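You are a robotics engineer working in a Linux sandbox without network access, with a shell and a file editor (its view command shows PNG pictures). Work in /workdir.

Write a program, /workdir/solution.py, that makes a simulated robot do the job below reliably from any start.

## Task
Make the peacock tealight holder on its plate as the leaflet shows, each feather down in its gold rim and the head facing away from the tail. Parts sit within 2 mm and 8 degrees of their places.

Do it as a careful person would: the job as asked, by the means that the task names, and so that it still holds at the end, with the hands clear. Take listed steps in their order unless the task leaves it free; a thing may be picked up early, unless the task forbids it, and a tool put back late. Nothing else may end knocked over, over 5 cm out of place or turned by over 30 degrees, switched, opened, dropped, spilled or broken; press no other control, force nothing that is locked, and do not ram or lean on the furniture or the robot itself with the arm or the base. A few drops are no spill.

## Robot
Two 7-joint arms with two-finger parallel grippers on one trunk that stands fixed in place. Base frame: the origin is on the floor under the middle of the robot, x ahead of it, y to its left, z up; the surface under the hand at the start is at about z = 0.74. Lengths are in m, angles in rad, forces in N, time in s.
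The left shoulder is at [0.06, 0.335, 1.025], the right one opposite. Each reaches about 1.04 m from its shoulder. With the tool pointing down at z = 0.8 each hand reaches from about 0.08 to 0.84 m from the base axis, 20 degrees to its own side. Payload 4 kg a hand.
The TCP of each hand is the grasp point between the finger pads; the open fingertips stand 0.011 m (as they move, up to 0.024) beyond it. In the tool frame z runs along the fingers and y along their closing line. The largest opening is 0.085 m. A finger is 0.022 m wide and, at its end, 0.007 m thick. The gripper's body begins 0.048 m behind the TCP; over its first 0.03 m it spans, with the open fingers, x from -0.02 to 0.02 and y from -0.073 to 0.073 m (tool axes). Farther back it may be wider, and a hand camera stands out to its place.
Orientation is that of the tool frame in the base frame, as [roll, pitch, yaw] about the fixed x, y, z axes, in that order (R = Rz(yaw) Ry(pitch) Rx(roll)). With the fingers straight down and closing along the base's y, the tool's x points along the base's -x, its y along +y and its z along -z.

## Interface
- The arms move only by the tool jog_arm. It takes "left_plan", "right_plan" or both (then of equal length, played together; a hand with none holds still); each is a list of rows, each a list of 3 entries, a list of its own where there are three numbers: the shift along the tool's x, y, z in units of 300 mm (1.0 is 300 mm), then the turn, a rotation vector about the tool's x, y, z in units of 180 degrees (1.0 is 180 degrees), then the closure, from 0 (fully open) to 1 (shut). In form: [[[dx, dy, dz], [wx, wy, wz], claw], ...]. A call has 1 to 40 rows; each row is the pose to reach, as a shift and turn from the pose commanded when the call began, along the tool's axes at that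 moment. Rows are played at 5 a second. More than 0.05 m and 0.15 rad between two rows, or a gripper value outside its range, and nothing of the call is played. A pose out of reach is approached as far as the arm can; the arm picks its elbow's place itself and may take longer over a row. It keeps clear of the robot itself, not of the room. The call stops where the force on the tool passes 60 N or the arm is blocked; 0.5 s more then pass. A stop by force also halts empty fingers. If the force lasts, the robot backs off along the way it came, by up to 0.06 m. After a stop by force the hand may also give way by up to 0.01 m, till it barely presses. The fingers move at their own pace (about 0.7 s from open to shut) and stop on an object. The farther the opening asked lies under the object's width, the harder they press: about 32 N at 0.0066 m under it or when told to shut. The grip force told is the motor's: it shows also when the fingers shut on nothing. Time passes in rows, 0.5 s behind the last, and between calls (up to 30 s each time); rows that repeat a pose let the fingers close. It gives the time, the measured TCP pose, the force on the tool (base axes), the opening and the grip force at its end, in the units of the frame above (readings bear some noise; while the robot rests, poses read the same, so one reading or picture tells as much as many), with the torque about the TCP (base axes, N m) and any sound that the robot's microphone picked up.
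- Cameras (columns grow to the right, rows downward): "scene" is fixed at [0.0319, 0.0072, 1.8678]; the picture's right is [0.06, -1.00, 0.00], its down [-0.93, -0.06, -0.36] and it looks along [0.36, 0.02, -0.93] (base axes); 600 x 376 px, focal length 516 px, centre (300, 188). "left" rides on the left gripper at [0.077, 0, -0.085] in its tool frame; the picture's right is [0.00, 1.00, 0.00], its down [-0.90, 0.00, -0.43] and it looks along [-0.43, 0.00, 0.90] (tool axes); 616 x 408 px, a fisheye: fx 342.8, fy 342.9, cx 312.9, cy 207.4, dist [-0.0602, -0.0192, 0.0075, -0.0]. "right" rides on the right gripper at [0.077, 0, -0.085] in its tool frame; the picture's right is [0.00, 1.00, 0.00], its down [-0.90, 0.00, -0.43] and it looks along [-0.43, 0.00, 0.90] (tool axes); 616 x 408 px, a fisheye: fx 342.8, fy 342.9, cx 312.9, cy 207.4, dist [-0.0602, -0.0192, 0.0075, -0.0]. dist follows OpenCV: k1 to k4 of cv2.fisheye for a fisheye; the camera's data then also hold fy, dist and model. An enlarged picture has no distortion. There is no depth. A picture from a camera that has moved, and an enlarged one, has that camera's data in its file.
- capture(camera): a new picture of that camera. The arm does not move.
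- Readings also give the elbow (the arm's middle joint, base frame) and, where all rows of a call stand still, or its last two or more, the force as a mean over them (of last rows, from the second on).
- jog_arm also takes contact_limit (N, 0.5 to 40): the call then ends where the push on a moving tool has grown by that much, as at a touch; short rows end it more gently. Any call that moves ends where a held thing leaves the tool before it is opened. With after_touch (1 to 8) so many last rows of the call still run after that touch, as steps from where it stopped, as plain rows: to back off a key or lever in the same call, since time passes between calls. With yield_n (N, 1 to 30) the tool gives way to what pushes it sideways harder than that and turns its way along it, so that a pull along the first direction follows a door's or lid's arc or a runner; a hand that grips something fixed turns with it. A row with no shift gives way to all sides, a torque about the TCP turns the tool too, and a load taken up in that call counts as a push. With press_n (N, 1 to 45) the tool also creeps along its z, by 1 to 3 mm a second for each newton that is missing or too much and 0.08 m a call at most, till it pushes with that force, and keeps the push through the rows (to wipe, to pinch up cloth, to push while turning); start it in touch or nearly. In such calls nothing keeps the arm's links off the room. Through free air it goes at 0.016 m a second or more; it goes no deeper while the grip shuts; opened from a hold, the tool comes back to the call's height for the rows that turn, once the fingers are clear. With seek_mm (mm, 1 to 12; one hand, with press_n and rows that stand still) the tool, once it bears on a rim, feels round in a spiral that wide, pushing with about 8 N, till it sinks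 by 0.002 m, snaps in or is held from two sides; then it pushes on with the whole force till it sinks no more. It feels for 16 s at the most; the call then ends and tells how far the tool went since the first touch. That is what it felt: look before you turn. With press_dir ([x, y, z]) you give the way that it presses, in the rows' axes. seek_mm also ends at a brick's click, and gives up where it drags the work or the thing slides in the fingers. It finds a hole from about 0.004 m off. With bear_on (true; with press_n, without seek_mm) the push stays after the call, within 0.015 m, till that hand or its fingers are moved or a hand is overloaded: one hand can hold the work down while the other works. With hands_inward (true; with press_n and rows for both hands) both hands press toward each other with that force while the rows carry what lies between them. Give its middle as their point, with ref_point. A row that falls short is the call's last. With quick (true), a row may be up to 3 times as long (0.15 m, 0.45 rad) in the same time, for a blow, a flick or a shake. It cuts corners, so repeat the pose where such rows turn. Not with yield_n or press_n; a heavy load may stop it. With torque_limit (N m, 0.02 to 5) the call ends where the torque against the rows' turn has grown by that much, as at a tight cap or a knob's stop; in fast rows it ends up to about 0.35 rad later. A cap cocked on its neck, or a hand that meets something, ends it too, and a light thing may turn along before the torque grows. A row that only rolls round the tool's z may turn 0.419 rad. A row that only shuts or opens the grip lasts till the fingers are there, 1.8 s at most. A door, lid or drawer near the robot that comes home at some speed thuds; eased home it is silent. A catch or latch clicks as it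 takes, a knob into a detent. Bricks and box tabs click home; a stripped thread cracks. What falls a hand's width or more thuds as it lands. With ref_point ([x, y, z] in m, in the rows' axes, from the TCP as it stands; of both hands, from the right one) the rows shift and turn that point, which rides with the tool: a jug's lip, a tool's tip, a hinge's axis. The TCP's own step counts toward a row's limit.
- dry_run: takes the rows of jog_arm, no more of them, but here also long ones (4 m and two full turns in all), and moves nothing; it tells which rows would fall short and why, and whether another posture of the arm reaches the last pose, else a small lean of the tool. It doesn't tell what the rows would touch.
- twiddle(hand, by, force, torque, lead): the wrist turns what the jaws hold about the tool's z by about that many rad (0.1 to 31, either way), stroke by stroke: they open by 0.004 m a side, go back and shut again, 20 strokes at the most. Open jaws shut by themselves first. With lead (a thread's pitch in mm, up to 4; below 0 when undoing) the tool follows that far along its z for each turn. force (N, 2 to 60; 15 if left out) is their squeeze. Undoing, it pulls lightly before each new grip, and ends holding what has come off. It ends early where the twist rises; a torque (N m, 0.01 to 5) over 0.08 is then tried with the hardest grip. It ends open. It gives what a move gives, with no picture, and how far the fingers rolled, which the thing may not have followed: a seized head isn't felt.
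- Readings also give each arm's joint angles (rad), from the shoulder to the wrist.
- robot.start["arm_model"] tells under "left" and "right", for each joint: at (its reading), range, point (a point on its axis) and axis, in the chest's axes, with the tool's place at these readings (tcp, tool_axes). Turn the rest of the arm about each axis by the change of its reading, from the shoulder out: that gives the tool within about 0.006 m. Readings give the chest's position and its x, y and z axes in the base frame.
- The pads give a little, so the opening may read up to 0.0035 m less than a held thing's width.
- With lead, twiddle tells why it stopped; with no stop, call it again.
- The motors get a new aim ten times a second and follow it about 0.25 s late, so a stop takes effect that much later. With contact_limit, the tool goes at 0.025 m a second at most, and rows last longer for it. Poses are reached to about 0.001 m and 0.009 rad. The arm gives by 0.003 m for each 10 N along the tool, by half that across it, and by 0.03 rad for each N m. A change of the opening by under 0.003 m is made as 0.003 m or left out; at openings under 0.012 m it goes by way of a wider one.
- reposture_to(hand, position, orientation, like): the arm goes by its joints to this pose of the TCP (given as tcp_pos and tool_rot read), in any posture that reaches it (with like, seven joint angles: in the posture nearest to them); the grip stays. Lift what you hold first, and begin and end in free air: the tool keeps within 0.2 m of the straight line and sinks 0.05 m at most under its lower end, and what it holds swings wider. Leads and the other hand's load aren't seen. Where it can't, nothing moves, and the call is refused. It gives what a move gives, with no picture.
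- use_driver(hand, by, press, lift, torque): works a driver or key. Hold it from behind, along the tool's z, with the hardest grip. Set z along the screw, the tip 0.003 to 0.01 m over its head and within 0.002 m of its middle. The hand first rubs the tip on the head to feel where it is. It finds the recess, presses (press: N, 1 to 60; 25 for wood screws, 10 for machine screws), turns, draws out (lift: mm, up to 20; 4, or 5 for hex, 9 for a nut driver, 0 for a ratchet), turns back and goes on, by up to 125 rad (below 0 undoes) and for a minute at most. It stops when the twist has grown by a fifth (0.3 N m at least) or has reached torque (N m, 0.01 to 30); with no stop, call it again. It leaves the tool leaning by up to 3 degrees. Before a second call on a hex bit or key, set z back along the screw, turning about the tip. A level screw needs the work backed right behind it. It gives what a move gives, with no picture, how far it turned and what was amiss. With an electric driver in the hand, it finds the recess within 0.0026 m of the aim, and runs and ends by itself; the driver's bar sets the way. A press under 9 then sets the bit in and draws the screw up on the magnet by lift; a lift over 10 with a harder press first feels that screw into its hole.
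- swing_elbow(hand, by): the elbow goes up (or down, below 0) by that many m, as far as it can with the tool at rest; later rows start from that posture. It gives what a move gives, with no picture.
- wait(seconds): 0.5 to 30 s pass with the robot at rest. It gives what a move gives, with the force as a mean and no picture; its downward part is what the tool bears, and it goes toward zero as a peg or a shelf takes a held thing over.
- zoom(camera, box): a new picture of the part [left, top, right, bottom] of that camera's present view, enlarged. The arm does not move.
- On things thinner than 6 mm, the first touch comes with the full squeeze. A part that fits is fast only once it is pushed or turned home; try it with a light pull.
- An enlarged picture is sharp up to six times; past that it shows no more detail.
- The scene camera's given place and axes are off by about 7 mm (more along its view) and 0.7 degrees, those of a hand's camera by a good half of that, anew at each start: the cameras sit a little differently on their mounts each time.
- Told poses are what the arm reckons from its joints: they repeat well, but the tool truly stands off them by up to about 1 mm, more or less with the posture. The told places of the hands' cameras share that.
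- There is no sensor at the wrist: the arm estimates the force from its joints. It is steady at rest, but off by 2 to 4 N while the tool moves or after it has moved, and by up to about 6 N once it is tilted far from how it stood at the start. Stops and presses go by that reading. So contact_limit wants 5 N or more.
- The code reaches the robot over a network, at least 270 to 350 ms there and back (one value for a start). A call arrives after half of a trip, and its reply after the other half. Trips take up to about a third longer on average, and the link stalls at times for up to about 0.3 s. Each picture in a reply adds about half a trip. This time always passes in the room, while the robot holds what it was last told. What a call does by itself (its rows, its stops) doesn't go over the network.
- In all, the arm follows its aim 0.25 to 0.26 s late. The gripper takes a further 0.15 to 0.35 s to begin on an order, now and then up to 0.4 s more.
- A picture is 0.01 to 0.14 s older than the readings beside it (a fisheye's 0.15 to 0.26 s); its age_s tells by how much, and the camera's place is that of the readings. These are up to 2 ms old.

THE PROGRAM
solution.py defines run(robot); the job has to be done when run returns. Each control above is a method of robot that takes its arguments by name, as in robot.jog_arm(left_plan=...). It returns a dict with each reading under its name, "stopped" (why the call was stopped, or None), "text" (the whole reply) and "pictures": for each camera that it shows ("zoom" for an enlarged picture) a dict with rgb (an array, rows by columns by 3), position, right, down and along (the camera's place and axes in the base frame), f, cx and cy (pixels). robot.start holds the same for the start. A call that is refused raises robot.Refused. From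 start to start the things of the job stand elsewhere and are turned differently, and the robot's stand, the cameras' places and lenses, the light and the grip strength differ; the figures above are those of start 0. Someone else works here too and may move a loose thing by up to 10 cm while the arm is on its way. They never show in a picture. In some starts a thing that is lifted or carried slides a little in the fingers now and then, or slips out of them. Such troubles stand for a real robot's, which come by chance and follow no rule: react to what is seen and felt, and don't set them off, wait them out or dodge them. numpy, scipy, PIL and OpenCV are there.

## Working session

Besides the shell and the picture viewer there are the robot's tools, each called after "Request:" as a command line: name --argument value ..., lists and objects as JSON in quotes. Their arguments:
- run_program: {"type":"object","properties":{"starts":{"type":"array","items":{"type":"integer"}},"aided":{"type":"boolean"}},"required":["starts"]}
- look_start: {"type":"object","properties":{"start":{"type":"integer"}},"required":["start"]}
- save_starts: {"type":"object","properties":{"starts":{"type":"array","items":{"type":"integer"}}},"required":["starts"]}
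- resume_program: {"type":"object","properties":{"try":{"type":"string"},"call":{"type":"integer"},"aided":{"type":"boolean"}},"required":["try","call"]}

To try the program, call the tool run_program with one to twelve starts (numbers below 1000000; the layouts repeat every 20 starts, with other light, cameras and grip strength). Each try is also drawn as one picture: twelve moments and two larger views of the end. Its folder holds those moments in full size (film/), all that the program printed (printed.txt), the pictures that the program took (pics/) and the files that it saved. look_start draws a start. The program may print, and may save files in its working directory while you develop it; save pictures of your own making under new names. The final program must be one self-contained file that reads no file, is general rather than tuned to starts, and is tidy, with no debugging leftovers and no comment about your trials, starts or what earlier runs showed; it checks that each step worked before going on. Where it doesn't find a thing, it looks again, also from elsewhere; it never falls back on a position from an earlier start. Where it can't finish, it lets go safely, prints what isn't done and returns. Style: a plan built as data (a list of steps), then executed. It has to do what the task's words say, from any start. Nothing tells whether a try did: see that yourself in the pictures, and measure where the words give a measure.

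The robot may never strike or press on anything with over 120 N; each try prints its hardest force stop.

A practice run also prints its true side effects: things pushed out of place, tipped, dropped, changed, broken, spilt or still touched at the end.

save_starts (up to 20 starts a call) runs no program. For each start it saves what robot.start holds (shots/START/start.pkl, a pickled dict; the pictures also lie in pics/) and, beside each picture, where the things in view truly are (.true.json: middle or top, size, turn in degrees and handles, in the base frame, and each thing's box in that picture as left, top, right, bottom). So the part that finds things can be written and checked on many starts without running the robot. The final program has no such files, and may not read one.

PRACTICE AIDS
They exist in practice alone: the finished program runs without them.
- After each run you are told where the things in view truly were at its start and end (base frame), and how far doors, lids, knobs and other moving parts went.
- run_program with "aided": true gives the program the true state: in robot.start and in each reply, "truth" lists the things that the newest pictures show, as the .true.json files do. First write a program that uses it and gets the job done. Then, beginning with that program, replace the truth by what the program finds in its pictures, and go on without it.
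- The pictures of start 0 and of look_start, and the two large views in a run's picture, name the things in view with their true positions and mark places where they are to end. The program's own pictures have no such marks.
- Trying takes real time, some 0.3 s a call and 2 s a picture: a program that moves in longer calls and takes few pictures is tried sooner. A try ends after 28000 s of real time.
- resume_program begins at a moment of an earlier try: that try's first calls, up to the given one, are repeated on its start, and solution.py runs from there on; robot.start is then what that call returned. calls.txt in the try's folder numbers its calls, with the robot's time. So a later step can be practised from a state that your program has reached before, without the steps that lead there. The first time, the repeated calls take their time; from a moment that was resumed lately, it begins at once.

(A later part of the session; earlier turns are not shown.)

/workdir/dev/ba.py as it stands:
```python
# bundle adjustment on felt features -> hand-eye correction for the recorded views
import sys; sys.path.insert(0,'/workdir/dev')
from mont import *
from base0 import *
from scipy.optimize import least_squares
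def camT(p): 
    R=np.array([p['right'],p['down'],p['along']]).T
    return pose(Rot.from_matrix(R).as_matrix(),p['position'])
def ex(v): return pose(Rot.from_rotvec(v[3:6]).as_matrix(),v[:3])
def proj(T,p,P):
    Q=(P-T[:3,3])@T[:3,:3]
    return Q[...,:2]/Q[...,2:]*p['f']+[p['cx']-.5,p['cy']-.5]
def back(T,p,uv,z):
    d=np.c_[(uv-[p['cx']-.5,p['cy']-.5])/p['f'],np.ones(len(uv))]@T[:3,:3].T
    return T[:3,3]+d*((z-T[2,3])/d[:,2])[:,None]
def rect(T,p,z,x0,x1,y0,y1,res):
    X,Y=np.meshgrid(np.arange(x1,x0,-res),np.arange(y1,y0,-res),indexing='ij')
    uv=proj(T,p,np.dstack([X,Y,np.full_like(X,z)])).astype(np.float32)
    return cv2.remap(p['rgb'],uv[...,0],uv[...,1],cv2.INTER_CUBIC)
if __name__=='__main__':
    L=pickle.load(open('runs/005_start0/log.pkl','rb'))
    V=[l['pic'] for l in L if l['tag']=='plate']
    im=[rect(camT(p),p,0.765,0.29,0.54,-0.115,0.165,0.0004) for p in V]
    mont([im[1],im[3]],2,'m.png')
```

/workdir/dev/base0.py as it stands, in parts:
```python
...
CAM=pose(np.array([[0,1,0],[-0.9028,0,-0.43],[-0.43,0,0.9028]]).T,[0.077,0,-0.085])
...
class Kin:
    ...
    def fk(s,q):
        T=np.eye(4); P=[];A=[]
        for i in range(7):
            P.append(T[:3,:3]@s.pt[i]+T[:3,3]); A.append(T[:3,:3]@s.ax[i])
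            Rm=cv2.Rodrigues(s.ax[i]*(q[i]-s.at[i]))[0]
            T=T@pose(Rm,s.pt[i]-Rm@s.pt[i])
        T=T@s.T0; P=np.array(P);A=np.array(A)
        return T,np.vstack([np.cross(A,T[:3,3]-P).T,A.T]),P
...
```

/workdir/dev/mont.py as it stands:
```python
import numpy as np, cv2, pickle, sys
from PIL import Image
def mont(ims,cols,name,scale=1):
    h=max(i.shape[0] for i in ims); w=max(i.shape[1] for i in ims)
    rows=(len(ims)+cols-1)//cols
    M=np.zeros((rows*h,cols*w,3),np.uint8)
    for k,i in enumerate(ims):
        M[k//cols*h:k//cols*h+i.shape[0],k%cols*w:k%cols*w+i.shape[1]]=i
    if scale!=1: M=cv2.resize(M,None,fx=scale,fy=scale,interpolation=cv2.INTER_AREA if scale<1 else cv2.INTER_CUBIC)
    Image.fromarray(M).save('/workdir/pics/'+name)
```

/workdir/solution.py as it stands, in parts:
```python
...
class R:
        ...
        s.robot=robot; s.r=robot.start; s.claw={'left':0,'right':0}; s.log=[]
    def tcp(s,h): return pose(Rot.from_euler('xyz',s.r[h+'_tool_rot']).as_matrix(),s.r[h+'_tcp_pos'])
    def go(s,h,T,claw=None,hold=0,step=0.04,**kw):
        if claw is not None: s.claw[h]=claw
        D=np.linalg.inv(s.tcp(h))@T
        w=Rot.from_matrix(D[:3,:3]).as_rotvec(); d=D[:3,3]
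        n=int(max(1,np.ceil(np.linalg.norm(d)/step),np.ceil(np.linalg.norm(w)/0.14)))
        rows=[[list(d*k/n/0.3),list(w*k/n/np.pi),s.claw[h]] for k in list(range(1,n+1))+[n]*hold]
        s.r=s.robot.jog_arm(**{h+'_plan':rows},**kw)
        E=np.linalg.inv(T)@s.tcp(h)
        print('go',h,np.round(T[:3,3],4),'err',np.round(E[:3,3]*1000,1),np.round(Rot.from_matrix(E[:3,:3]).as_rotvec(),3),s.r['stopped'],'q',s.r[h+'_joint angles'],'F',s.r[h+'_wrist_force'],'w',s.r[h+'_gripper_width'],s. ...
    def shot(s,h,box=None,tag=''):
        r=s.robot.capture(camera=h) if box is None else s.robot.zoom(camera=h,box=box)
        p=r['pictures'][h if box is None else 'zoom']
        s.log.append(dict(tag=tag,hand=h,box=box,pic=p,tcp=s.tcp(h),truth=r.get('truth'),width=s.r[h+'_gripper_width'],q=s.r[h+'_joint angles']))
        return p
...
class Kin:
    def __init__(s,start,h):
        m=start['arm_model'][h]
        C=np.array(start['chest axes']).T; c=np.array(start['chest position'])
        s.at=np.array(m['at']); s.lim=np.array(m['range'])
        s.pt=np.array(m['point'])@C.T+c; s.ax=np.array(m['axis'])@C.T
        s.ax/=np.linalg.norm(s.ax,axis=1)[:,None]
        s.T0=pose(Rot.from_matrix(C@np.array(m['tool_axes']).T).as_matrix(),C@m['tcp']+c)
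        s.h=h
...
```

```bash
cd /workdir; python - <<'E'
import sys; sys.path.insert(0,'dev')
from ba import *
np.set_printoptions(suppress=True,precision=3,linewidth=200)
L=pickle.load(open('runs/008_start0/log.pkl','rb'))
T0=camT(L[0]['pic']); q0=np.array(L[0]['q'])
s=pickle.load(open('shots/0/start.pkl','rb')); k=Kin(s,'right')
F0=k.fk(q0)[0]
for l in L[::2]:
    C=camT(l['pic'])@np.linalg.inv(CAM); C0=T0@np.linalg.inv(CAM)
    print(l['cmd'],np.round((np.array(l['q'])-q0)*1000),'cam',np.round((np.linalg.inv(C0)@C)[:3,3]*1000,1),'tcp',np.round((np.linalg.inv(L[0]['tcp'])@l['tcp'])[:3,3]*1000,1),'fk',np.round((np.linalg.inv(F0)@k.fk(np.array(l['q']))[0])[:3,3]*1000,1))
E
```

```text
[0. 0. 0.] [0. 0. 0. 0. 0. 0. 0.] cam [0. 0. 0.] tcp [ 0.  0. -0.] fk [0. 0. 0.]
[0.6 0.  0. ] [0. 0. 0. 0. 0. 0. 0.] cam [ 0.  -0.   0.1] tcp [-0.   0.   0.1] fk [0. 0. 0.]
[1.2 0.  0. ] [ 0.  0.  0.  2.  0.  0. -1.] cam [ 0.9 -0.5  0.2] tcp [ 0.6 -0.4  0. ] fk [ 0.3 -1.   0.5]
[0.6 0.  0. ] [ 0.  0.  0. -2.  0.  2.  0.] cam [ 0.1 -0.1  0.3] tcp [-0.2 -0.1  0. ] fk [-0.1  0.4 -0.5]
[-0.  0.  0.] [0. 0. 0. 0. 0. 0. 0.] cam [ 0.1 -0.1  0.3] tcp [-0.2 -0.1  0. ] fk [0. 0. 0.]
[-0.3  0.3  0. ] [-2.  2.  0. -4.  0.  3.  2.] cam [-0.6 -0.1  0.1] tcp [-0.8  0.1  0.3] fk [-1.2  0.4  0. ]
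[-0.3  0.9  0. ] [-2.  2.  0. -2.  0.  2.  2.] cam [-0.5 -0.   0.1] tcp [-0.9  0.  -0.1] fk [-1.  -0.3  0.5]
[-0.3  0.9  0. ] [-2.  2.  0. -5.  0.  3.  0.] cam [-0.2  0.9  0.1] tcp [-0.4  0.8 -0.3] fk [-1.3  0.9 -0.2]
[-0.3  0.3  0. ] [-4.  2.  0. -2.  0.  2.  0.] cam [-0.5  0.2  0.1] tcp [-0.7  0.2 -0.2] fk [-1.9 -0.6  0.5]
[-0.3 -0.3  0. ] [-4.  2.  0. -2.  0.  2.  0.] cam [-0.5  0.2  0.1] tcp [-0.8  0.2 -0.2] fk [-1.9 -0.6  0.5]
[-0.3 -0.3 10. ] [ -4.  14.  -4.  10.   1. -25.  -1.] cam [-0.1 -0.6  9.9] tcp [-0.4 -0.4  9.6] fk [-0.4 -0.2  9.5]
[-0.3 -0.3 14. ] [ -4.  21.  -4.  12.   1. -33.  -1.] cam [-0.  -0.5 14. ] tcp [-0.1 -0.7 13.8] fk [-0.5 -0.1 13.5]
[-0.3 -0.3 14. ] [ -7.  23.  -6.  12.   3. -33.  -1.] cam [-0.8 -0.6 14. ] tcp [-0.8 -0.3 14.1] fk [-1.3 -0.8 14.5]
[-0.3 -0.3 14. ] [-11.  20. -14.  15.  10. -40.  -8.] cam [-0.4 -0.4 14. ] tcp [-0.4 -0.5 13.5] fk [-1.2  0.3 13.6]
```

```bash
mkdir -p /workdir/src; cd /workdir/src; cat > 00_top.py <<'E'
"""Builds the peacock tealight holder with two arms and their hand cameras.

The program surveys the table, calibrates each hand camera on the plate and on its own
fingers, and then works through PLAN. Every part goes through the same loop until a
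picture shows it seated: find it, choose a grasp, lift it, measure it in the fingers, and
either put it in its place or lay it down so that the next grasp is a better one.
"""
from dataclasses import dataclass, field
from functools import cached_property
from itertools import product

import cv2
import numpy as np
from scipy.optimize import least_squares
from scipy.spatial.transform import Rotation

MM = 0.001
DEG = np.pi / 180
UP = np.array([0.0, 0.0, 1.0])


class Trouble(Exception):
    """An attempt did not work out; the step looks again and tries anew."""


E
cat > 10_geometry.py <<'E'
# ---------------------------------------------------------------- rigid motions

def pose(rotation=None, position=(0, 0, 0)):
    T = np.eye(4)
    if rotation is not None:
        T[:3, :3] = rotation
    T[:3, 3] = position
    return T


def shift(x=0.0, y=0.0, z=0.0):
    return pose(None, (x, y, z))


def spin(vector):
    return cv2.Rodrigues(np.asarray(vector, float))[0]


def turn(axis, angle):
    return pose(spin(np.eye(3)["xyz".index(axis)] * angle))


def inv(T):
    return pose(T[:3, :3].T, -T[:3, :3].T @ T[:3, 3])


def moved(T, points):
    return np.asarray(points) @ T[:3, :3].T + T[:3, 3]


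def twist(six):
    """The motion given by a shift and a rotation vector."""
    return pose(spin(six[3:]), six[:3])


def untwist(T):
    return np.r_[T[:3, 3], Rotation.from_matrix(T[:3, :3]).as_rotvec()]


def unit(v):
    return v / (np.linalg.norm(v, axis=-1, keepdims=True) + 1e-12)


def span(v):
    return float(np.linalg.norm(v))


def angle_between(a, b):
    return float(np.arctan2(span(np.cross(a, b)), np.dot(a, b)))


def rotation_onto(a, b):
    """The smallest rotation that takes direction a to direction b."""
    return spin(unit(np.cross(a, b)) * angle_between(a, b))


def heading(v):
    return float(np.arctan2(v[1], v[0]))


def raised(T, height):
    return shift(z=height) @ T


def tool_down(position, camera_side):
    """A tool pointing straight down, its camera toward the heading camera_side."""
    return pose(None, position) @ turn("z", camera_side) @ turn("x", np.pi)


def circle(radius, z=0.0, x=0.0, n=40):
    a = np.arange(n) * 2 * np.pi / n
    return np.c_[x + radius * np.cos(a), radius * np.sin(a), np.full(n, z)]


def lattice(xs, ys, zs):
    return np.array(list(product(xs, ys, zs)), float)


E
cat > 30_view.py <<'E'
# ---------------------------------------------------------------- pictures

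CAMERA = pose(spin([0, -25.48 * DEG, 0]) @ spin([0, 0, np.pi / 2]), (0.0768, 0.0, -0.0845))
WIDE_BOX = (70, 0, 556, 370)


class View:
    """An enlarged (pinhole) picture of a hand camera, with the place it was taken from."""

    def __init__(self, picture, arm):
        self.rgb = picture["rgb"]
        self.f = picture["f"]
        self.centre = np.array([picture["cx"], picture["cy"]]) - 0.5
        axes = np.array([picture["right"], picture["down"], picture["along"]]).T
        self.told = pose(Rotation.from_matrix(axes).as_matrix(), picture["position"])
        self.tool = self.told @ inv(CAMERA)
        self.opening = arm.opening
        self.lens = arm.lens
        self.layers = {}

    @property
    def camera(self):
        return self.told @ self.lens.mount

    @property
    def eye(self):
        return self.camera[:3, 3]

    def project(self, points):
        q = moved(inv(self.camera), points)
        return q[..., :2] / np.maximum(q[..., 2:], 1e-3) * self.f + self.centre

    def rays(self, pixels):
        flat = (np.asarray(pixels, float) - self.centre) / self.f
        return np.concatenate([flat, np.ones_like(flat[..., :1])], -1) @ self.camera[:3, :3].T

    def on_level(self, pixels, z):
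        """Where the rays through these pixels meet the level z."""
        rays = self.rays(pixels)
        return self.eye + rays * (z - self.eye[2]) / np.minimum(rays[..., 2:], -1e-3)

    def contains(self, pixels, border=2):
        size = np.array(self.rgb.shape[1::-1])
        return ((pixels >= border) & (pixels <= size - 1 - border)).all(-1)


@dataclass
class Lens:
    """What calibration finds for one hand camera."""
    mount: np.ndarray = field(default_factory=lambda: np.eye(4))
    grey: np.ndarray = field(default_factory=lambda: np.array([150.0, 142.0, 122.0]))


E
cat > 40_arm.py <<'E'
# ---------------------------------------------------------------- the arms

FULL_OPENING = 0.0853


class Chain:
    """Kinematics of one arm, from the model in robot.start."""

    def __init__(self, start, side):
        model = start["arm_model"][side]
        chest = pose(np.array(start["chest axes"]).T, start["chest position"])
        self.zero = np.array(model["at"])
        self.limits = np.array(model["range"])
        self.points = moved(chest, model["point"])
        self.axes = unit(np.array(model["axis"]) @ chest[:3, :3].T)
        self.tool = chest @ pose(Rotation.from_matrix(np.array(model["tool_axes"]).T).as_matrix(), model["tcp"])
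        self.shoulder = self.points[1]

    def forward(self, joints):
        """The tool's pose and the Jacobian."""
        T, points, axes = np.eye(4), np.empty((7, 3)), np.empty((7, 3))
        for i, (point, axis) in enumerate(zip(self.points, self.axes)):
            points[i], axes[i] = T[:3, :3] @ point + T[:3, 3], T[:3, :3] @ axis
            rotation = spin(axis * (joints[i] - self.zero[i]))
            T = T @ pose(rotation, point - rotation @ point)
        T = T @ self.tool
        return T, np.vstack([np.cross(axes, T[:3, 3] - points).T, axes.T])

    def converge(self, joints, goal):
        joints = joints.copy()
        for _ in range(30):
            T, jacobian = self.forward(joints)
            error = np.r_[goal[:3, 3] - T[:3, 3], cv2.Rodrigues(goal[:3, :3] @ T[:3, :3].T)[0].ravel()]
            if span(error) < 1e-4:
                return (joints + np.pi) % (2 * np.pi) - np.pi
            jacobian[:, 2] = 0
            step = jacobian.T @ np.linalg.solve(jacobian @ jacobian.T + 1e-4 * np.eye(6), error)
            joints += step * min(1.0, 0.5 / np.abs(step).max())
        return None

    def solve(self, goal):
        """An elbow-up posture for the pose, away from joint limits and singularities, or None."""
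        wrist = moved(goal, [0, 0, -0.31]) - self.shoulder
        if not 0.30 < span(wrist) < 0.725:
            return None
        for swivel in (0.0, 0.35, -0.35, 0.7, -0.7):
            joints = np.array([0.0, 0.6, swivel, 1.5, 0.0, 1.1, 0.0])
            T = self.forward(joints)[0]
            bearing = heading(wrist) - heading(T[:3, 3] - self.shoulder)
            joints[0] = ((bearing + np.pi) % (2 * np.pi) - np.pi) * np.sign(self.axes[0, 2])
            T, jacobian = self.forward(joints)
            joints[6] = heading(T[:3, :3].T @ goal[:3, 0]) * np.sign(jacobian[3:, 6] @ T[:3, 2])
            joints = self.converge(joints, goal)
            if joints is None:
                continue
            slack = np.minimum(joints - self.limits[:, 0], self.limits[:, 1] - joints)
            if slack.min() > 0.12 and slack[6] > 0.2 and joints[3] > 0.35 and joints[5] > 0.3 and abs(joints[4]) < 2.0:
                return joints
        return None


class Arm:
    """One arm with its gripper and hand camera."""

    def __init__(self, robot, side):
        self.robot, self.side = robot, side
        self.chain = Chain(robot.start, side)
        self.lens = Lens()
        self.closure = 0.0
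        self.read(robot.start)
        self.aim = self.tcp

    def read(self, reply):
        told = {name[len(self.side) + 1:]: value for name, value in reply.items() if name.startswith(self.side + "_")}
        self.tcp = pose(Rotation.from_euler("xyz", told["tool_rot"]).as_matrix(), told["tcp_pos"])
        self.joints = np.array(told["joint angles"])
        self.opening = told["gripper_width"]
        self.force = np.array(told["wrist_force"])
        self.stopped = reply["stopped"]

    def arrive(self, reply, goal):
        """Takes in a move's reply; says whether the move ran to its end."""
        self.read(reply)
        done = not self.stopped and span(self.tcp[:3, 3] - goal[:3, 3]) < 6 * MM
        self.aim = goal if done else self.tcp
        return done

    def hop(self, goal, joints):
        """Goes by the joints to the pose, in the posture given."""
        try:
            reply = self.robot.reposture_to(
                hand=self.side, position=goal[:3, 3].tolist(), like=joints.tolist(),
                orientation=Rotation.from_matrix(goal[:3, :3]).as_euler("xyz").tolist())
        except self.robot.Refused as refusal:
            raise Trouble(f"the {self.side} arm cannot go there: {refusal}") from None
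        return self.arrive(reply, goal)

    def glide(self, goal, pace=0.03, rest=0, **options):
        """Goes in a straight line to the pose, in rows no longer than pace."""
        way = untwist(inv(self.aim) @ goal)
        count = int(np.clip(np.ceil(max(span(way[:3]) / pace, span(way[3:]) / 0.1)), 1, 40 - rest))
        shares = np.r_[np.arange(1, count + 1) / count, np.ones(rest)]
        rows = [[(way[:3] * s / 0.3).tolist(), (way[3:] * s / np.pi).tolist(), self.closure] for s in shares]
        try:
            reply = self.robot.jog_arm(**{self.side + "_plan": rows}, **options)
        except self.robot.Refused as refusal:
            raise Trouble(f"the {self.side} arm cannot go there: {refusal}") from None
        return self.arrive(reply, goal)

    def set_opening(self, opening):
        closure = float(np.clip(1 - opening / FULL_OPENING, 0, 1))
        if closure != self.closure:
            self.closure = closure
            self.glide(self.aim, rest=1)

    def look(self, point=None, radius=0.0):
        """A picture of the ball of that radius round the point, or a wide one."""
        box = WIDE_BOX
        if point is not None:
            q = moved(inv(self.aim @ CAMERA @ self.lens.mount), point)
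            off = np.arctan2(span(q[:2]), q[2])
            middle = np.array([313, 207]) + 343 * off * (1 - 0.06 * off ** 2 - 0.02 * off ** 4) * unit(q[:2])
            middle = np.clip(middle, 20, (596, 388))
            half = max(343 * np.arctan2(radius, span(q)), 35)
            box = np.clip(np.r_[middle - half, middle + half], 0, (616, 408, 616, 408))
        reply = self.robot.zoom(camera=self.side, box=[int(v) for v in box])
        return View(reply["pictures"]["zoom"], self)


E
cat > /workdir/dev/collect.py <<'E'

import pickle
def run(robot):
    log=[]
    arms={s:Arm(robot,s) for s in ('left','right')}
    truth={}
    def note(r):
        for t in r.get('truth',{}).get('things',[]) if isinstance(r.get('truth'),dict) else (r.get('truth') or []):
            truth[(t['name'],round(t['centre'][0],2),round(t['centre'][1],2))]=t
    z0=robot.zoom
    class Rb:
        start=robot.start; Refused=robot.Refused
        def __getattr__(s,n): return getattr(robot,n)
        def zoom(s,**k):
            r=z0(**k); note(r); s.last=r; return r
    rb=Rb(); note(robot.start)
    for a in arms.values(): a.robot=rb
    def go(a,T):
        q=a.chain.solve(T)
        if q is None: return False
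        try: return a.hop(T,q)
        except Trouble as e: print(e); return False
    def shot(a,tag,p=None,r=0,**k):
        v=a.look(p,r); log.append(dict(tag=tag,side=a.side,pic=rb.last['pictures']['zoom'],opening=a.opening,aim=a.aim,**k))
    park={'left':tool_down((0.33,0.52,1.09),-np.pi/2),'right':tool_down((0.33,-0.58,1.09),np.pi/2)}
    for a in arms.values(): a.glide(raised(a.aim,1.09-a.aim[2,3]))
    for a in arms.values(): go(a,park[a.side])
    for s,ys in (('left',(0.33,0.06)),('right',(-0.44,-0.18))):
        a=arms[s]
        for x,y in ((0.30,ys[0]),(0.30,ys[1]),(0.52,ys[1]),(0.52,ys[0])):
            if go(a,tool_down((x,y,1.09),np.pi)): shot(a,'survey')
            else: print('no',s,x,y)
        shot(a,'fingers',moved(a.aim,[0,0,0]),0.085)
        pl=np.array([t for t in truth.values() if 'plate' in t['name']][-1]['centre'])
        def view(p,side,g,D,tilt=0):
            R=(tool_down((0,0,0),side)@turn('y',tilt))[:3,:3]
            return pose(R,p+R@(D*np.array([np.sin(g),0,-np.cos(g)])-CAMERA[:3,3]))
        n=0
        for side,g,D,tilt in ((np.pi,0.2,0.27,0),(np.pi/2,0.25,0.28,0),(-np.pi/2,0.25,0.28,0),(np.pi*.75,0.4,0.33,0),(-np.pi*.75,0.4,0.33,0)):
            T=view(pl,side,g,D,tilt)
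            if T[0,3]>pl[0]+0.03 or a.chain.solve(T) is None: continue
            if n==0: go(a,raised(T,1.07-T[2,3]))
            if go(a,T): shot(a,'plate',pl,0.15); n+=1
        things=[t for t in truth.values() if 'plate' not in t['name'] and t['centre'][0]<pl[0]+0.11 and (t['centre'][1]>pl[1])==(s=='left')]
        things.sort(key=lambda t:-(t['tilt']>5)-2*(t['name'].split()[-1] in('cup','head','tealight'))-2*('gold' in t['name']))
        for t in things[:5 if s=='right' else 4]:
            p=np.array(t['centre']); n=0
            for side in (np.pi*.7,-np.pi*.7,np.pi,np.pi/2,-np.pi/2):
                T=view(p,side,0.5 if 'head' in t['name'] else 0.42,0.25)
                if n<2 and go(a,T): shot(a,'part',p,0.065,thing=t); n+=1
        a.glide(raised(a.aim,1.07-a.aim[2,3]))
        go(a,park[s])
    pickle.dump(dict(log=log,truth=list(truth.values())),open('log.pkl','wb'))
E
cd /workdir; cat src/00_top.py src/10_geometry.py src/30_view.py src/40_arm.py dev/collect.py > solution.py
python - <<'E'
import pickle,numpy as np,time
import solution as S
np.set_printoptions(suppress=True,precision=3)
print(S.CAMERA)
for st in (0,16):
  s=pickle.load(open(f'shots/{st}/start.pkl','rb'))
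  for side in ('left','right'):
    c=S.Chain(s,side); t=time.time(); 
    for p,a in (((0.33,0.52,1.09),-1.57),((0.33,-0.58,1.09),1.57),((0.52,0.06,1.09),np.pi),((0.3,0.33,1.09),np.pi),((0.52,-0.18,1.09),np.pi),((0.5,-0.28,0.79),1.0)):
        print(side,p,c.solve(S.tool_down(p,a)))
    print(time.time()-t, c.shoulder, c.axes[0])
  break
E
```

```text
[[ 0.    -0.903 -0.43   0.077]
 [ 1.     0.     0.     0.   ]
 [ 0.    -0.43   0.903 -0.085]
 [ 0.     0.     0.     1.   ]]
left (0.33, 0.52, 1.09) [-0.617  0.046  0.     1.671 -0.     1.425  2.187]
left (0.33, -0.58, 1.09) None
left (0.52, 0.06, 1.09) [ 0.528  0.549  0.     0.972 -0.     1.62   2.614]
left (0.3, 0.33, 1.09) None
left (0.52, -0.18, 1.09) None
left (0.5, -0.28, 0.79) None
0.010651111602783203 [0.06  0.335 1.025] [ 0.  0. -1.]
right (0.33, 0.52, 1.09) None
right (0.33, -0.58, 1.09) [-0.751  0.134  0.     1.572  0.     1.435  2.321]
right (0.52, 0.06, 1.09) [0.701 0.789 0.    0.531 0.    1.822 2.441]
right (0.3, 0.33, 1.09) None
right (0.52, -0.18, 1.09) [0.312 0.415 0.    1.189 0.    1.537 2.829]
right (0.5, -0.28, 0.79) [ 0.11   0.667  0.     1.856 -0.     0.619  0.89 ]
0.00506138801574707 [ 0.064 -0.334  1.025] [0. 0. 1.]
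```

```bash
cd /workdir; python - <<'E'
s=open('dev/collect.py').read()
s=s.replace("if go(a,tool_down((x,y,1.09),np.pi)): shot(a,'survey')","if any(go(a,tool_down((x,y,1.09),np.pi+d)) for d in (0,0.3,-0.3,0.6,-0.6)): shot(a,'survey')")
open('dev/collect.py','w').write(s)
E
cat src/00_top.py src/10_geometry.py src/30_view.py src/40_arm.py dev/collect.py > solution.py
```

```text
(no output)
```

Request:
run_program --starts '[100,111,116]' --aided true

```text
start 100: the program ran to its end; ended at 352 s after 76 calls; force stops 0; side effects: none; picture: runs/009_start100/film.png
truly, at the start (base frame, m): peacock plate middle [0.412, 0.025, 0.772], turned -90.0 degrees; purple silk bangle middle [0.254, -0.163, 0.756], turned 89.0 degrees; gold silk bangle middle [0.373, -0.188, 0.756], turned -2.0 degrees; purple silk bangle middle [0.497, -0.361, 0.745], turned -144.0 degrees; candle cup middle [0.235, -0.047, 0.757], turned -100.0 degrees; tealight middle [0.533, -0.16, 0.759], turned -172.0 degrees; peacock head middle [0.405, -0.365, 0.78], turned 1.0 degrees; large teal feather middle [0.459, 0.187, 0.757], turned -48.0 degrees; large blue feather middle [0.538, 0.264, 0.757], turned 10.0 degrees; large teal feather middle [0.28, 0.414, 0.746], turned -98.0 degrees; large blue feather middle [0.232, 0.014, 0.749], turned 94.0 degrees; large teal feather middle [0.336, 0.409, 0.746], turned 32.0 degrees; large blue feather middle [0.305, 0.329, 0.757], turned 123.0 degrees; large teal feather middle [0.347, 0.224, 0.757], turned 65.0 degrees; small green feather middle [0.255, 0.125, 0.757], turned -32.0 degrees; small green feather middle [0.223, 0.344, 0.746], turned -113.0 degrees
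truly, at the end (base frame, m): peacock plate middle [0.412, 0.025, 0.772], turned -90.0 degrees; purple silk bangle middle [0.254, -0.163, 0.756], turned 89.0 degrees; gold silk bangle middle [0.373, -0.188, 0.756], turned -2.0 degrees; purple silk bangle middle [0.497, -0.361, 0.745], turned -144.0 degrees; candle cup middle [0.235, -0.047, 0.757], turned -100.0 degrees; tealight middle [0.533, -0.16, 0.759], turned -172.0 degrees; peacock head middle [0.405, -0.365, 0.78], turned 1.0 degrees; large teal feather middle [0.459, 0.187, 0.757], turned -48.0 degrees; large blue feather middle [0.538, 0.264, 0.757], turned 10.0 degrees; large teal feather middle [0.28, 0.414, 0.746], turned -98.0 degrees; large blue feather middle [0.232, 0.014, 0.749], turned 94.0 degrees; large teal feather middle [0.336, 0.409, 0.746], turned 32.0 degrees; large blue feather middle [0.305, 0.329, 0.757], turned 123.0 degrees; large teal feather middle [0.347, 0.224, 0.757], turned 65.0 degrees; small green feather middle [0.255, 0.125, 0.757], turned -32.0 degrees; small green feather middle [0.223, 0.344, 0.746], turned -113.0 degrees

start 111: the program ran to its end; ended at 368 s after 74 calls; force stops 0; side effects: none; picture: runs/009_start111/film.png
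truly, at the start (base frame, m): peacock plate middle [0.463, -0.075, 0.772], turned -90.0 degrees; purple silk bangle middle [0.296, -0.069, 0.756], turned -109.0 degrees; gold silk bangle middle [0.364, -0.428, 0.754], turned -79.0 degrees; purple silk bangle middle [0.459, -0.347, 0.756], turned 83.0 degrees; candle cup middle [0.329, -0.347, 0.761], turned -161.0 degrees; tealight middle [0.599, -0.338, 0.756], turned 34.0 degrees; peacock head middle [0.581, -0.469, 0.75], turned -147.0 degrees; large teal feather middle [0.556, 0.178, 0.757], turned 69.0 degrees; large blue feather middle [0.641, 0.191, 0.746], turned -124.0 degrees; large teal feather middle [0.494, 0.25, 0.757], turned 117.0 degrees; large blue feather middle [0.452, 0.105, 0.757], turned 85.0 degrees; large teal feather middle [0.37, 0.196, 0.757], turned 117.0 degrees; large blue feather middle [0.442, 0.314, 0.746], turned 141.0 degrees; large teal feather middle [0.286, 0.064, 0.752], turned -154.0 degrees; small green feather middle [0.452, 0.174, 0.757], turned 143.0 degrees; small green feather middle [0.272, 0.223, 0.746], turned -101.0 degrees
truly, at the end (base frame, m): peacock plate middle [0.463, -0.075, 0.772], turned -90.0 degrees; purple silk bangle middle [0.296, -0.069, 0.756], turned -109.0 degrees; gold silk bangle middle [0.364, -0.428, 0.754], turned -79.0 degrees; purple silk bangle middle [0.459, -0.347, 0.756], turned 83.0 degrees; candle cup middle [0.329, -0.347, 0.761], turned -161.0 degrees; tealight middle [0.599, -0.338, 0.756], turned 34.0 degrees; peacock head middle [0.581, -0.469, 0.75], turned -147.0 degrees; large teal feather middle [0.556, 0.178, 0.757], turned 69.0 degrees; large blue feather middle [0.641, 0.191, 0.746], turned -124.0 degrees; large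 teal feather middle [0.494, 0.25, 0.757], turned 117.0 degrees; large blue feather middle [0.452, 0.105, 0.757], turned 85.0 degrees; large teal feather middle [0.37, 0.196, 0.757], turned 117.0 degrees; large blue feather middle [0.442, 0.314, 0.746], turned 141.0 degrees; large teal feather middle [0.286, 0.064, 0.752], turned -154.0 degrees; small green feather middle [0.452, 0.174, 0.757], turned 143.0 degrees; small green feather middle [0.272, 0.223, 0.746], turned -101.0 degrees

start 116: the program ran to its end; ended at 413 s after 73 calls; force stops 0; side effects: none; picture: runs/009_start116/film.png
truly, at the start (base frame, m): peacock plate middle [0.579, -0.177, 0.772], turned 94.0 degrees; purple silk bangle middle [0.396, -0.375, 0.756], turned 129.0 degrees; gold silk bangle middle [0.456, -0.494, 0.756], turned 49.0 degrees; purple silk bangle middle [0.577, -0.567, 0.745], turned 29.0 degrees; candle cup middle [0.545, -0.37, 0.761], turned -90.0 degrees; tealight middle [0.656, -0.407, 0.759], turned 25.0 degrees; peacock head middle [0.593, -0.471, 0.791], turned 107.0 degrees; large teal feather middle [0.644, 0.004, 0.757], turned -17.0 degrees; large blue feather middle [0.787, 0.058, 0.746], turned 56.0 degrees; large teal feather middle [0.592, 0.227, 0.746], turned 9.0 degrees; large blue feather middle [0.417, -0.089, 0.757], turned 7.0 degrees; large teal feather middle [0.639, 0.199, 0.746], turned 155.0 degrees; large blue feather middle [0.536, 0.127, 0.757], turned -153.0 degrees; large teal feather middle [0.462, 0.059, 0.757], turned -92.0 degrees; small green feather middle [0.415, -0.048, 0.757], turned -169.0 degrees; small green feather middle [0.419, -0.17, 0.757], turned 126.0 degrees
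truly, at the end (base frame, m): peacock plate middle [0.579, -0.177, 0.772], turned 94.0 degrees; purple silk bangle middle [0.396, -0.375, 0.756], turned 129.0 degrees; gold silk bangle middle [0.456, -0.494, 0.756], turned 49.0 degrees; purple silk bangle middle [0.577, -0.567, 0.745], turned 29.0 degrees; candle cup middle [0.545, -0.37, 0.761], turned -90.0 degrees; tealight middle [0.656, -0.407, 0.759], turned 25.0 degrees; peacock head middle [0.593, -0.471, 0.791], turned 107.0 degrees; large teal feather middle [0.644, 0.004, 0.757], turned -17.0 degrees; large blue feather middle [0.787, 0.058, 0.746], turned 56.0 degrees; large teal feather middle [0.592, 0.227, 0.746], turned 9.0 degrees; large blue feather middle [0.417, -0.089, 0.757], turned 7.0 degrees; large teal feather middle [0.639, 0.199, 0.746], turned 155.0 degrees; large blue feather middle [0.536, 0.127, 0.757], turned -153.0 degrees; large teal feather middle [0.462, 0.059, 0.757], turned -92.0 degrees; small green feather middle [0.415, -0.048, 0.757], turned -169.0 degrees; small green feather middle [0.419, -0.17, 0.757], turned 126.0 degrees
```

```bash
cd /workdir; cat runs/009_*/printed.txt | head; cat runs/009_start100/calls.txt | head -30 | tr '\n' ';'; python - <<'E'
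import sys; sys.path.insert(0,'dev')
from mont import *
D=pickle.load(open('runs/009_start116/log.pkl','rb'))
L=[l for l in D['log'] if l['tag'] in('survey',)]
print(len(L),L[0]['pic']['f'],L[0]['pic']['cx'],L[0]['pic']['cy'],L[0]['pic']['rgb'].shape)
mont([l['pic']['rgb'] for l in L],4,'m.png',0.55)
E
```

```text
1 1.3 s jog_arm;2 2.8 s jog_arm;3 17.2 s reposture_to;4 22.1 s reposture_to;5 25.0 s reposture_to;6 25.4 s zoom;7 28.6 s reposture_to;8 28.9 s zoom;9 31.7 s reposture_to;10 32.0 s zoom;11 34.7 s reposture_to;12 35.0 s zoom;13 35.5 s zoom;14 38.5 s reposture_to;15 40.5 s reposture_to;16 40.9 s zoom;17 55.7 s reposture_to;18 56.0 s zoom;19 66.3 s reposture_to;20 66.7 s zoom;21 78.5 s reposture_to;22 78.8 s zoom;23 92.6 s reposture_to;24 92.9 s zoom;25 105.7 s reposture_to;26 106.1 s zoom;27 119.6 s reposture_to;28 119.9 s zoom;29 131.5 s reposture_to;30 131.8 s zoom;8 257.2 307.6 348.1 (616, 616, 3)
```

View /workdir/pics/m.png

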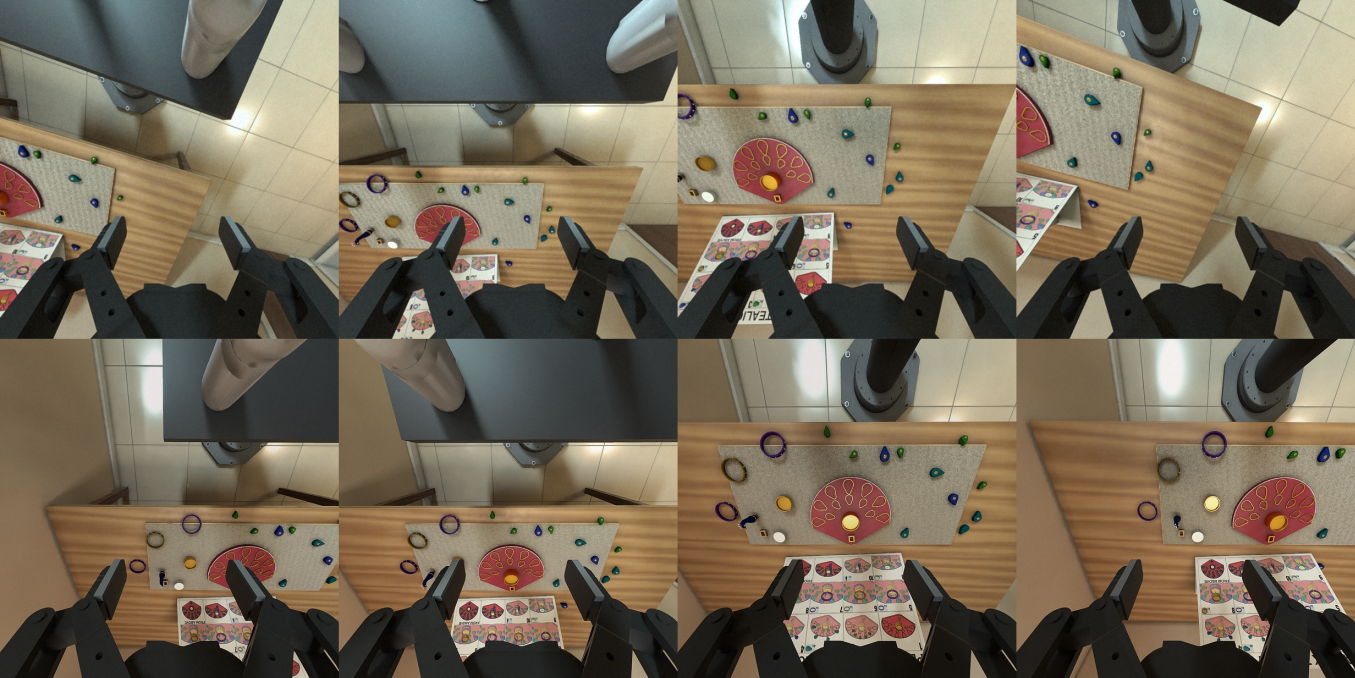

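```bash
cd /workdir; python - <<'E'
import sys; sys.path.insert(0,'dev')
from mont import *
ims=[]
for r in ('100','111','116'):
    D=pickle.load(open(f'runs/009_start{r}/log.pkl','rb'))
    L=[l for l in D['log'] if l['tag']=='part']
    ims+=[l['pic']['rgb'][90:-90,90:-90] for l in L if l['side']=='right'][:10]+[l['pic']['rgb'][90:-90,90:-90] for l in L if l['side']=='left'][:4]
    print(r,[(l['thing']['name'].split()[-2][:4],l['thing']['tilt']) for l in L][::2],L[0]['pic']['f'])
mont(ims,7,'m.png',0.42)
E
```

```text
100 [('teal', 0), ('teal', 0), ('cand', 22), ('silk', 0), ('peac', 0), ('blue', 90), ('silk', 0)] 1135.8
111 [('silk', 21), ('teal', 24), ('gree', 180), ('teal', 0), ('silk', 18), ('cand', 0), ('silk', 0)] 1135.8Traceback (most recent call last):
  File "<stdin>", line 8, in <module>
IndexError: list index out of range
```

View /workdir/pics/m.png

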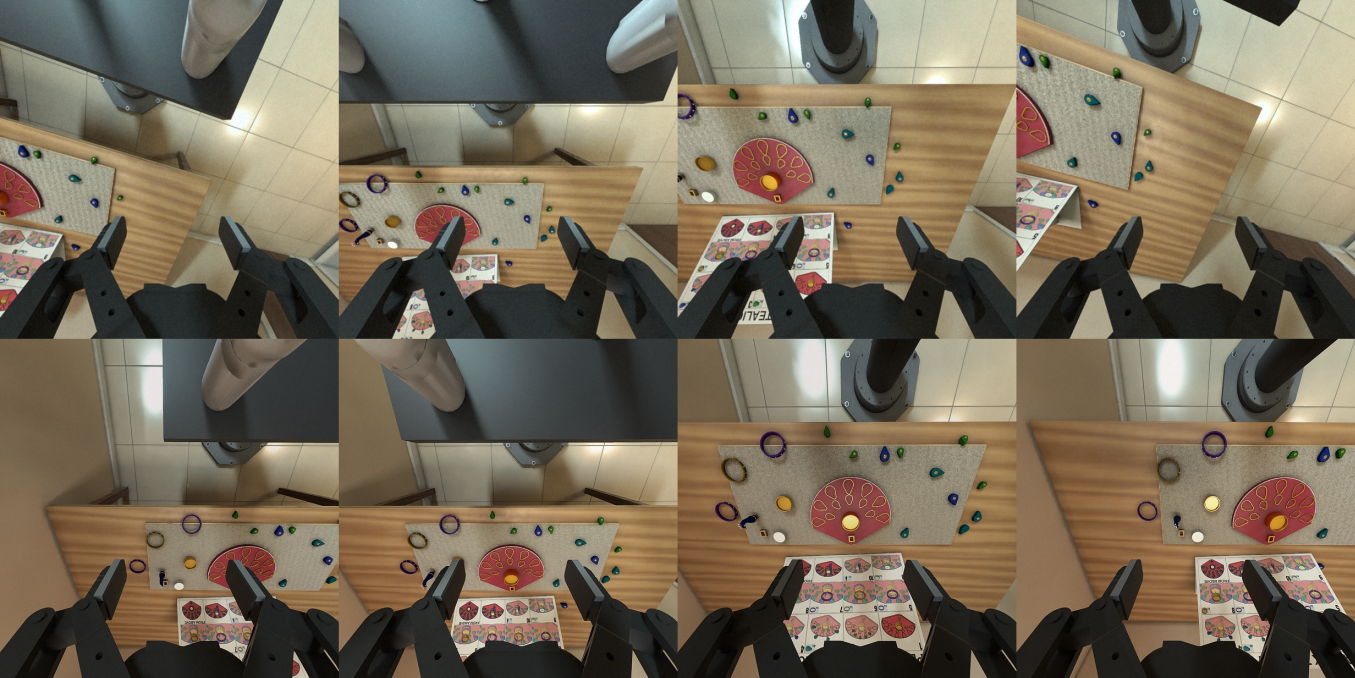

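```bash
cd /workdir; python - <<'E'
import sys; sys.path.insert(0,'dev')
from mont import *
import collections
ims=[]
for r in ('100','111','116'):
    D=pickle.load(open(f'runs/009_start{r}/log.pkl','rb'))
    print(collections.Counter((l['tag'],l['side']) for l in D['log']))
    L=[l for l in D['log'] if l['tag']=='part']
    ims+=[l['pic']['rgb'][90:-90,90:-90] for l in L if l['side']=='right'][:10]+[l['pic']['rgb'][90:-90,90:-90] for l in L if l['side']=='left'][:4]
    print(len(D['truth']))
mont(ims,7,'m2.png',0.42)
E
cat runs/009_start116/printed.txt | head -5; tail -42 runs/009_start116/calls.txt | tr '\n' ';'
```

```text
Counter({('part', 'right'): 10, ('plate', 'left'): 5, ('plate', 'right'): 5, ('survey', 'left'): 4, ('part', 'left'): 4, ('survey', 'right'): 4, ('fingers', 'left'): 1, ('fingers', 'right'): 1})
16
Counter({('part', 'left'): 7, ('part', 'right'): 6, ('plate', 'left'): 5, ('plate', 'right'): 5, ('survey', 'left'): 4, ('survey', 'right'): 4, ('fingers', 'left'): 1, ('fingers', 'right'): 1})
16
Counter({('part', 'right'): 10, ('part', 'left'): 8, ('plate', 'right'): 5, ('survey', 'left'): 4, ('survey', 'right'): 4, ('fingers', 'left'): 1, ('fingers', 'right'): 1})
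16
32 158.6 s reposture_to;33 158.8 s zoom;34 175.2 s reposture_to;35 175.5 s zoom;36 178.1 s reposture_to;37 178.4 s zoom;38 195.7 s reposture_to;39 195.9 s zoom;40 196.4 s zoom;41 213.4 s reposture_to;42 215.4 s reposture_to;43 215.7 s zoom;44 220.9 s reposture_to;45 221.2 s zoom;46 231.4 s reposture_to;47 231.6 s zoom;48 243.8 s reposture_to;49 244.1 s zoom;50 258.3 s reposture_to;51 258.6 s zoom;52 274.4 s reposture_to;53 274.7 s zoom;54 288.1 s reposture_to;55 288.5 s zoom;56 301.0 s reposture_to;57 301.3 s zoom;58 314.8 s reposture_to;59 315.1 s zoom;60 328.8 s reposture_to;61 329.0 s zoom;62 342.6 s reposture_to;63 342.9 s zoom;64 356.8 s reposture_to;65 357.1 s zoom;66 370.5 s reposture_to;67 370.8 s zoom;68 383.8 s reposture_to;69 384.1 s zoom;70 397.4 s reposture_to;71 397.7 s zoom;72 399.8 s jog_arm;73 413.2 s reposture_to;
```

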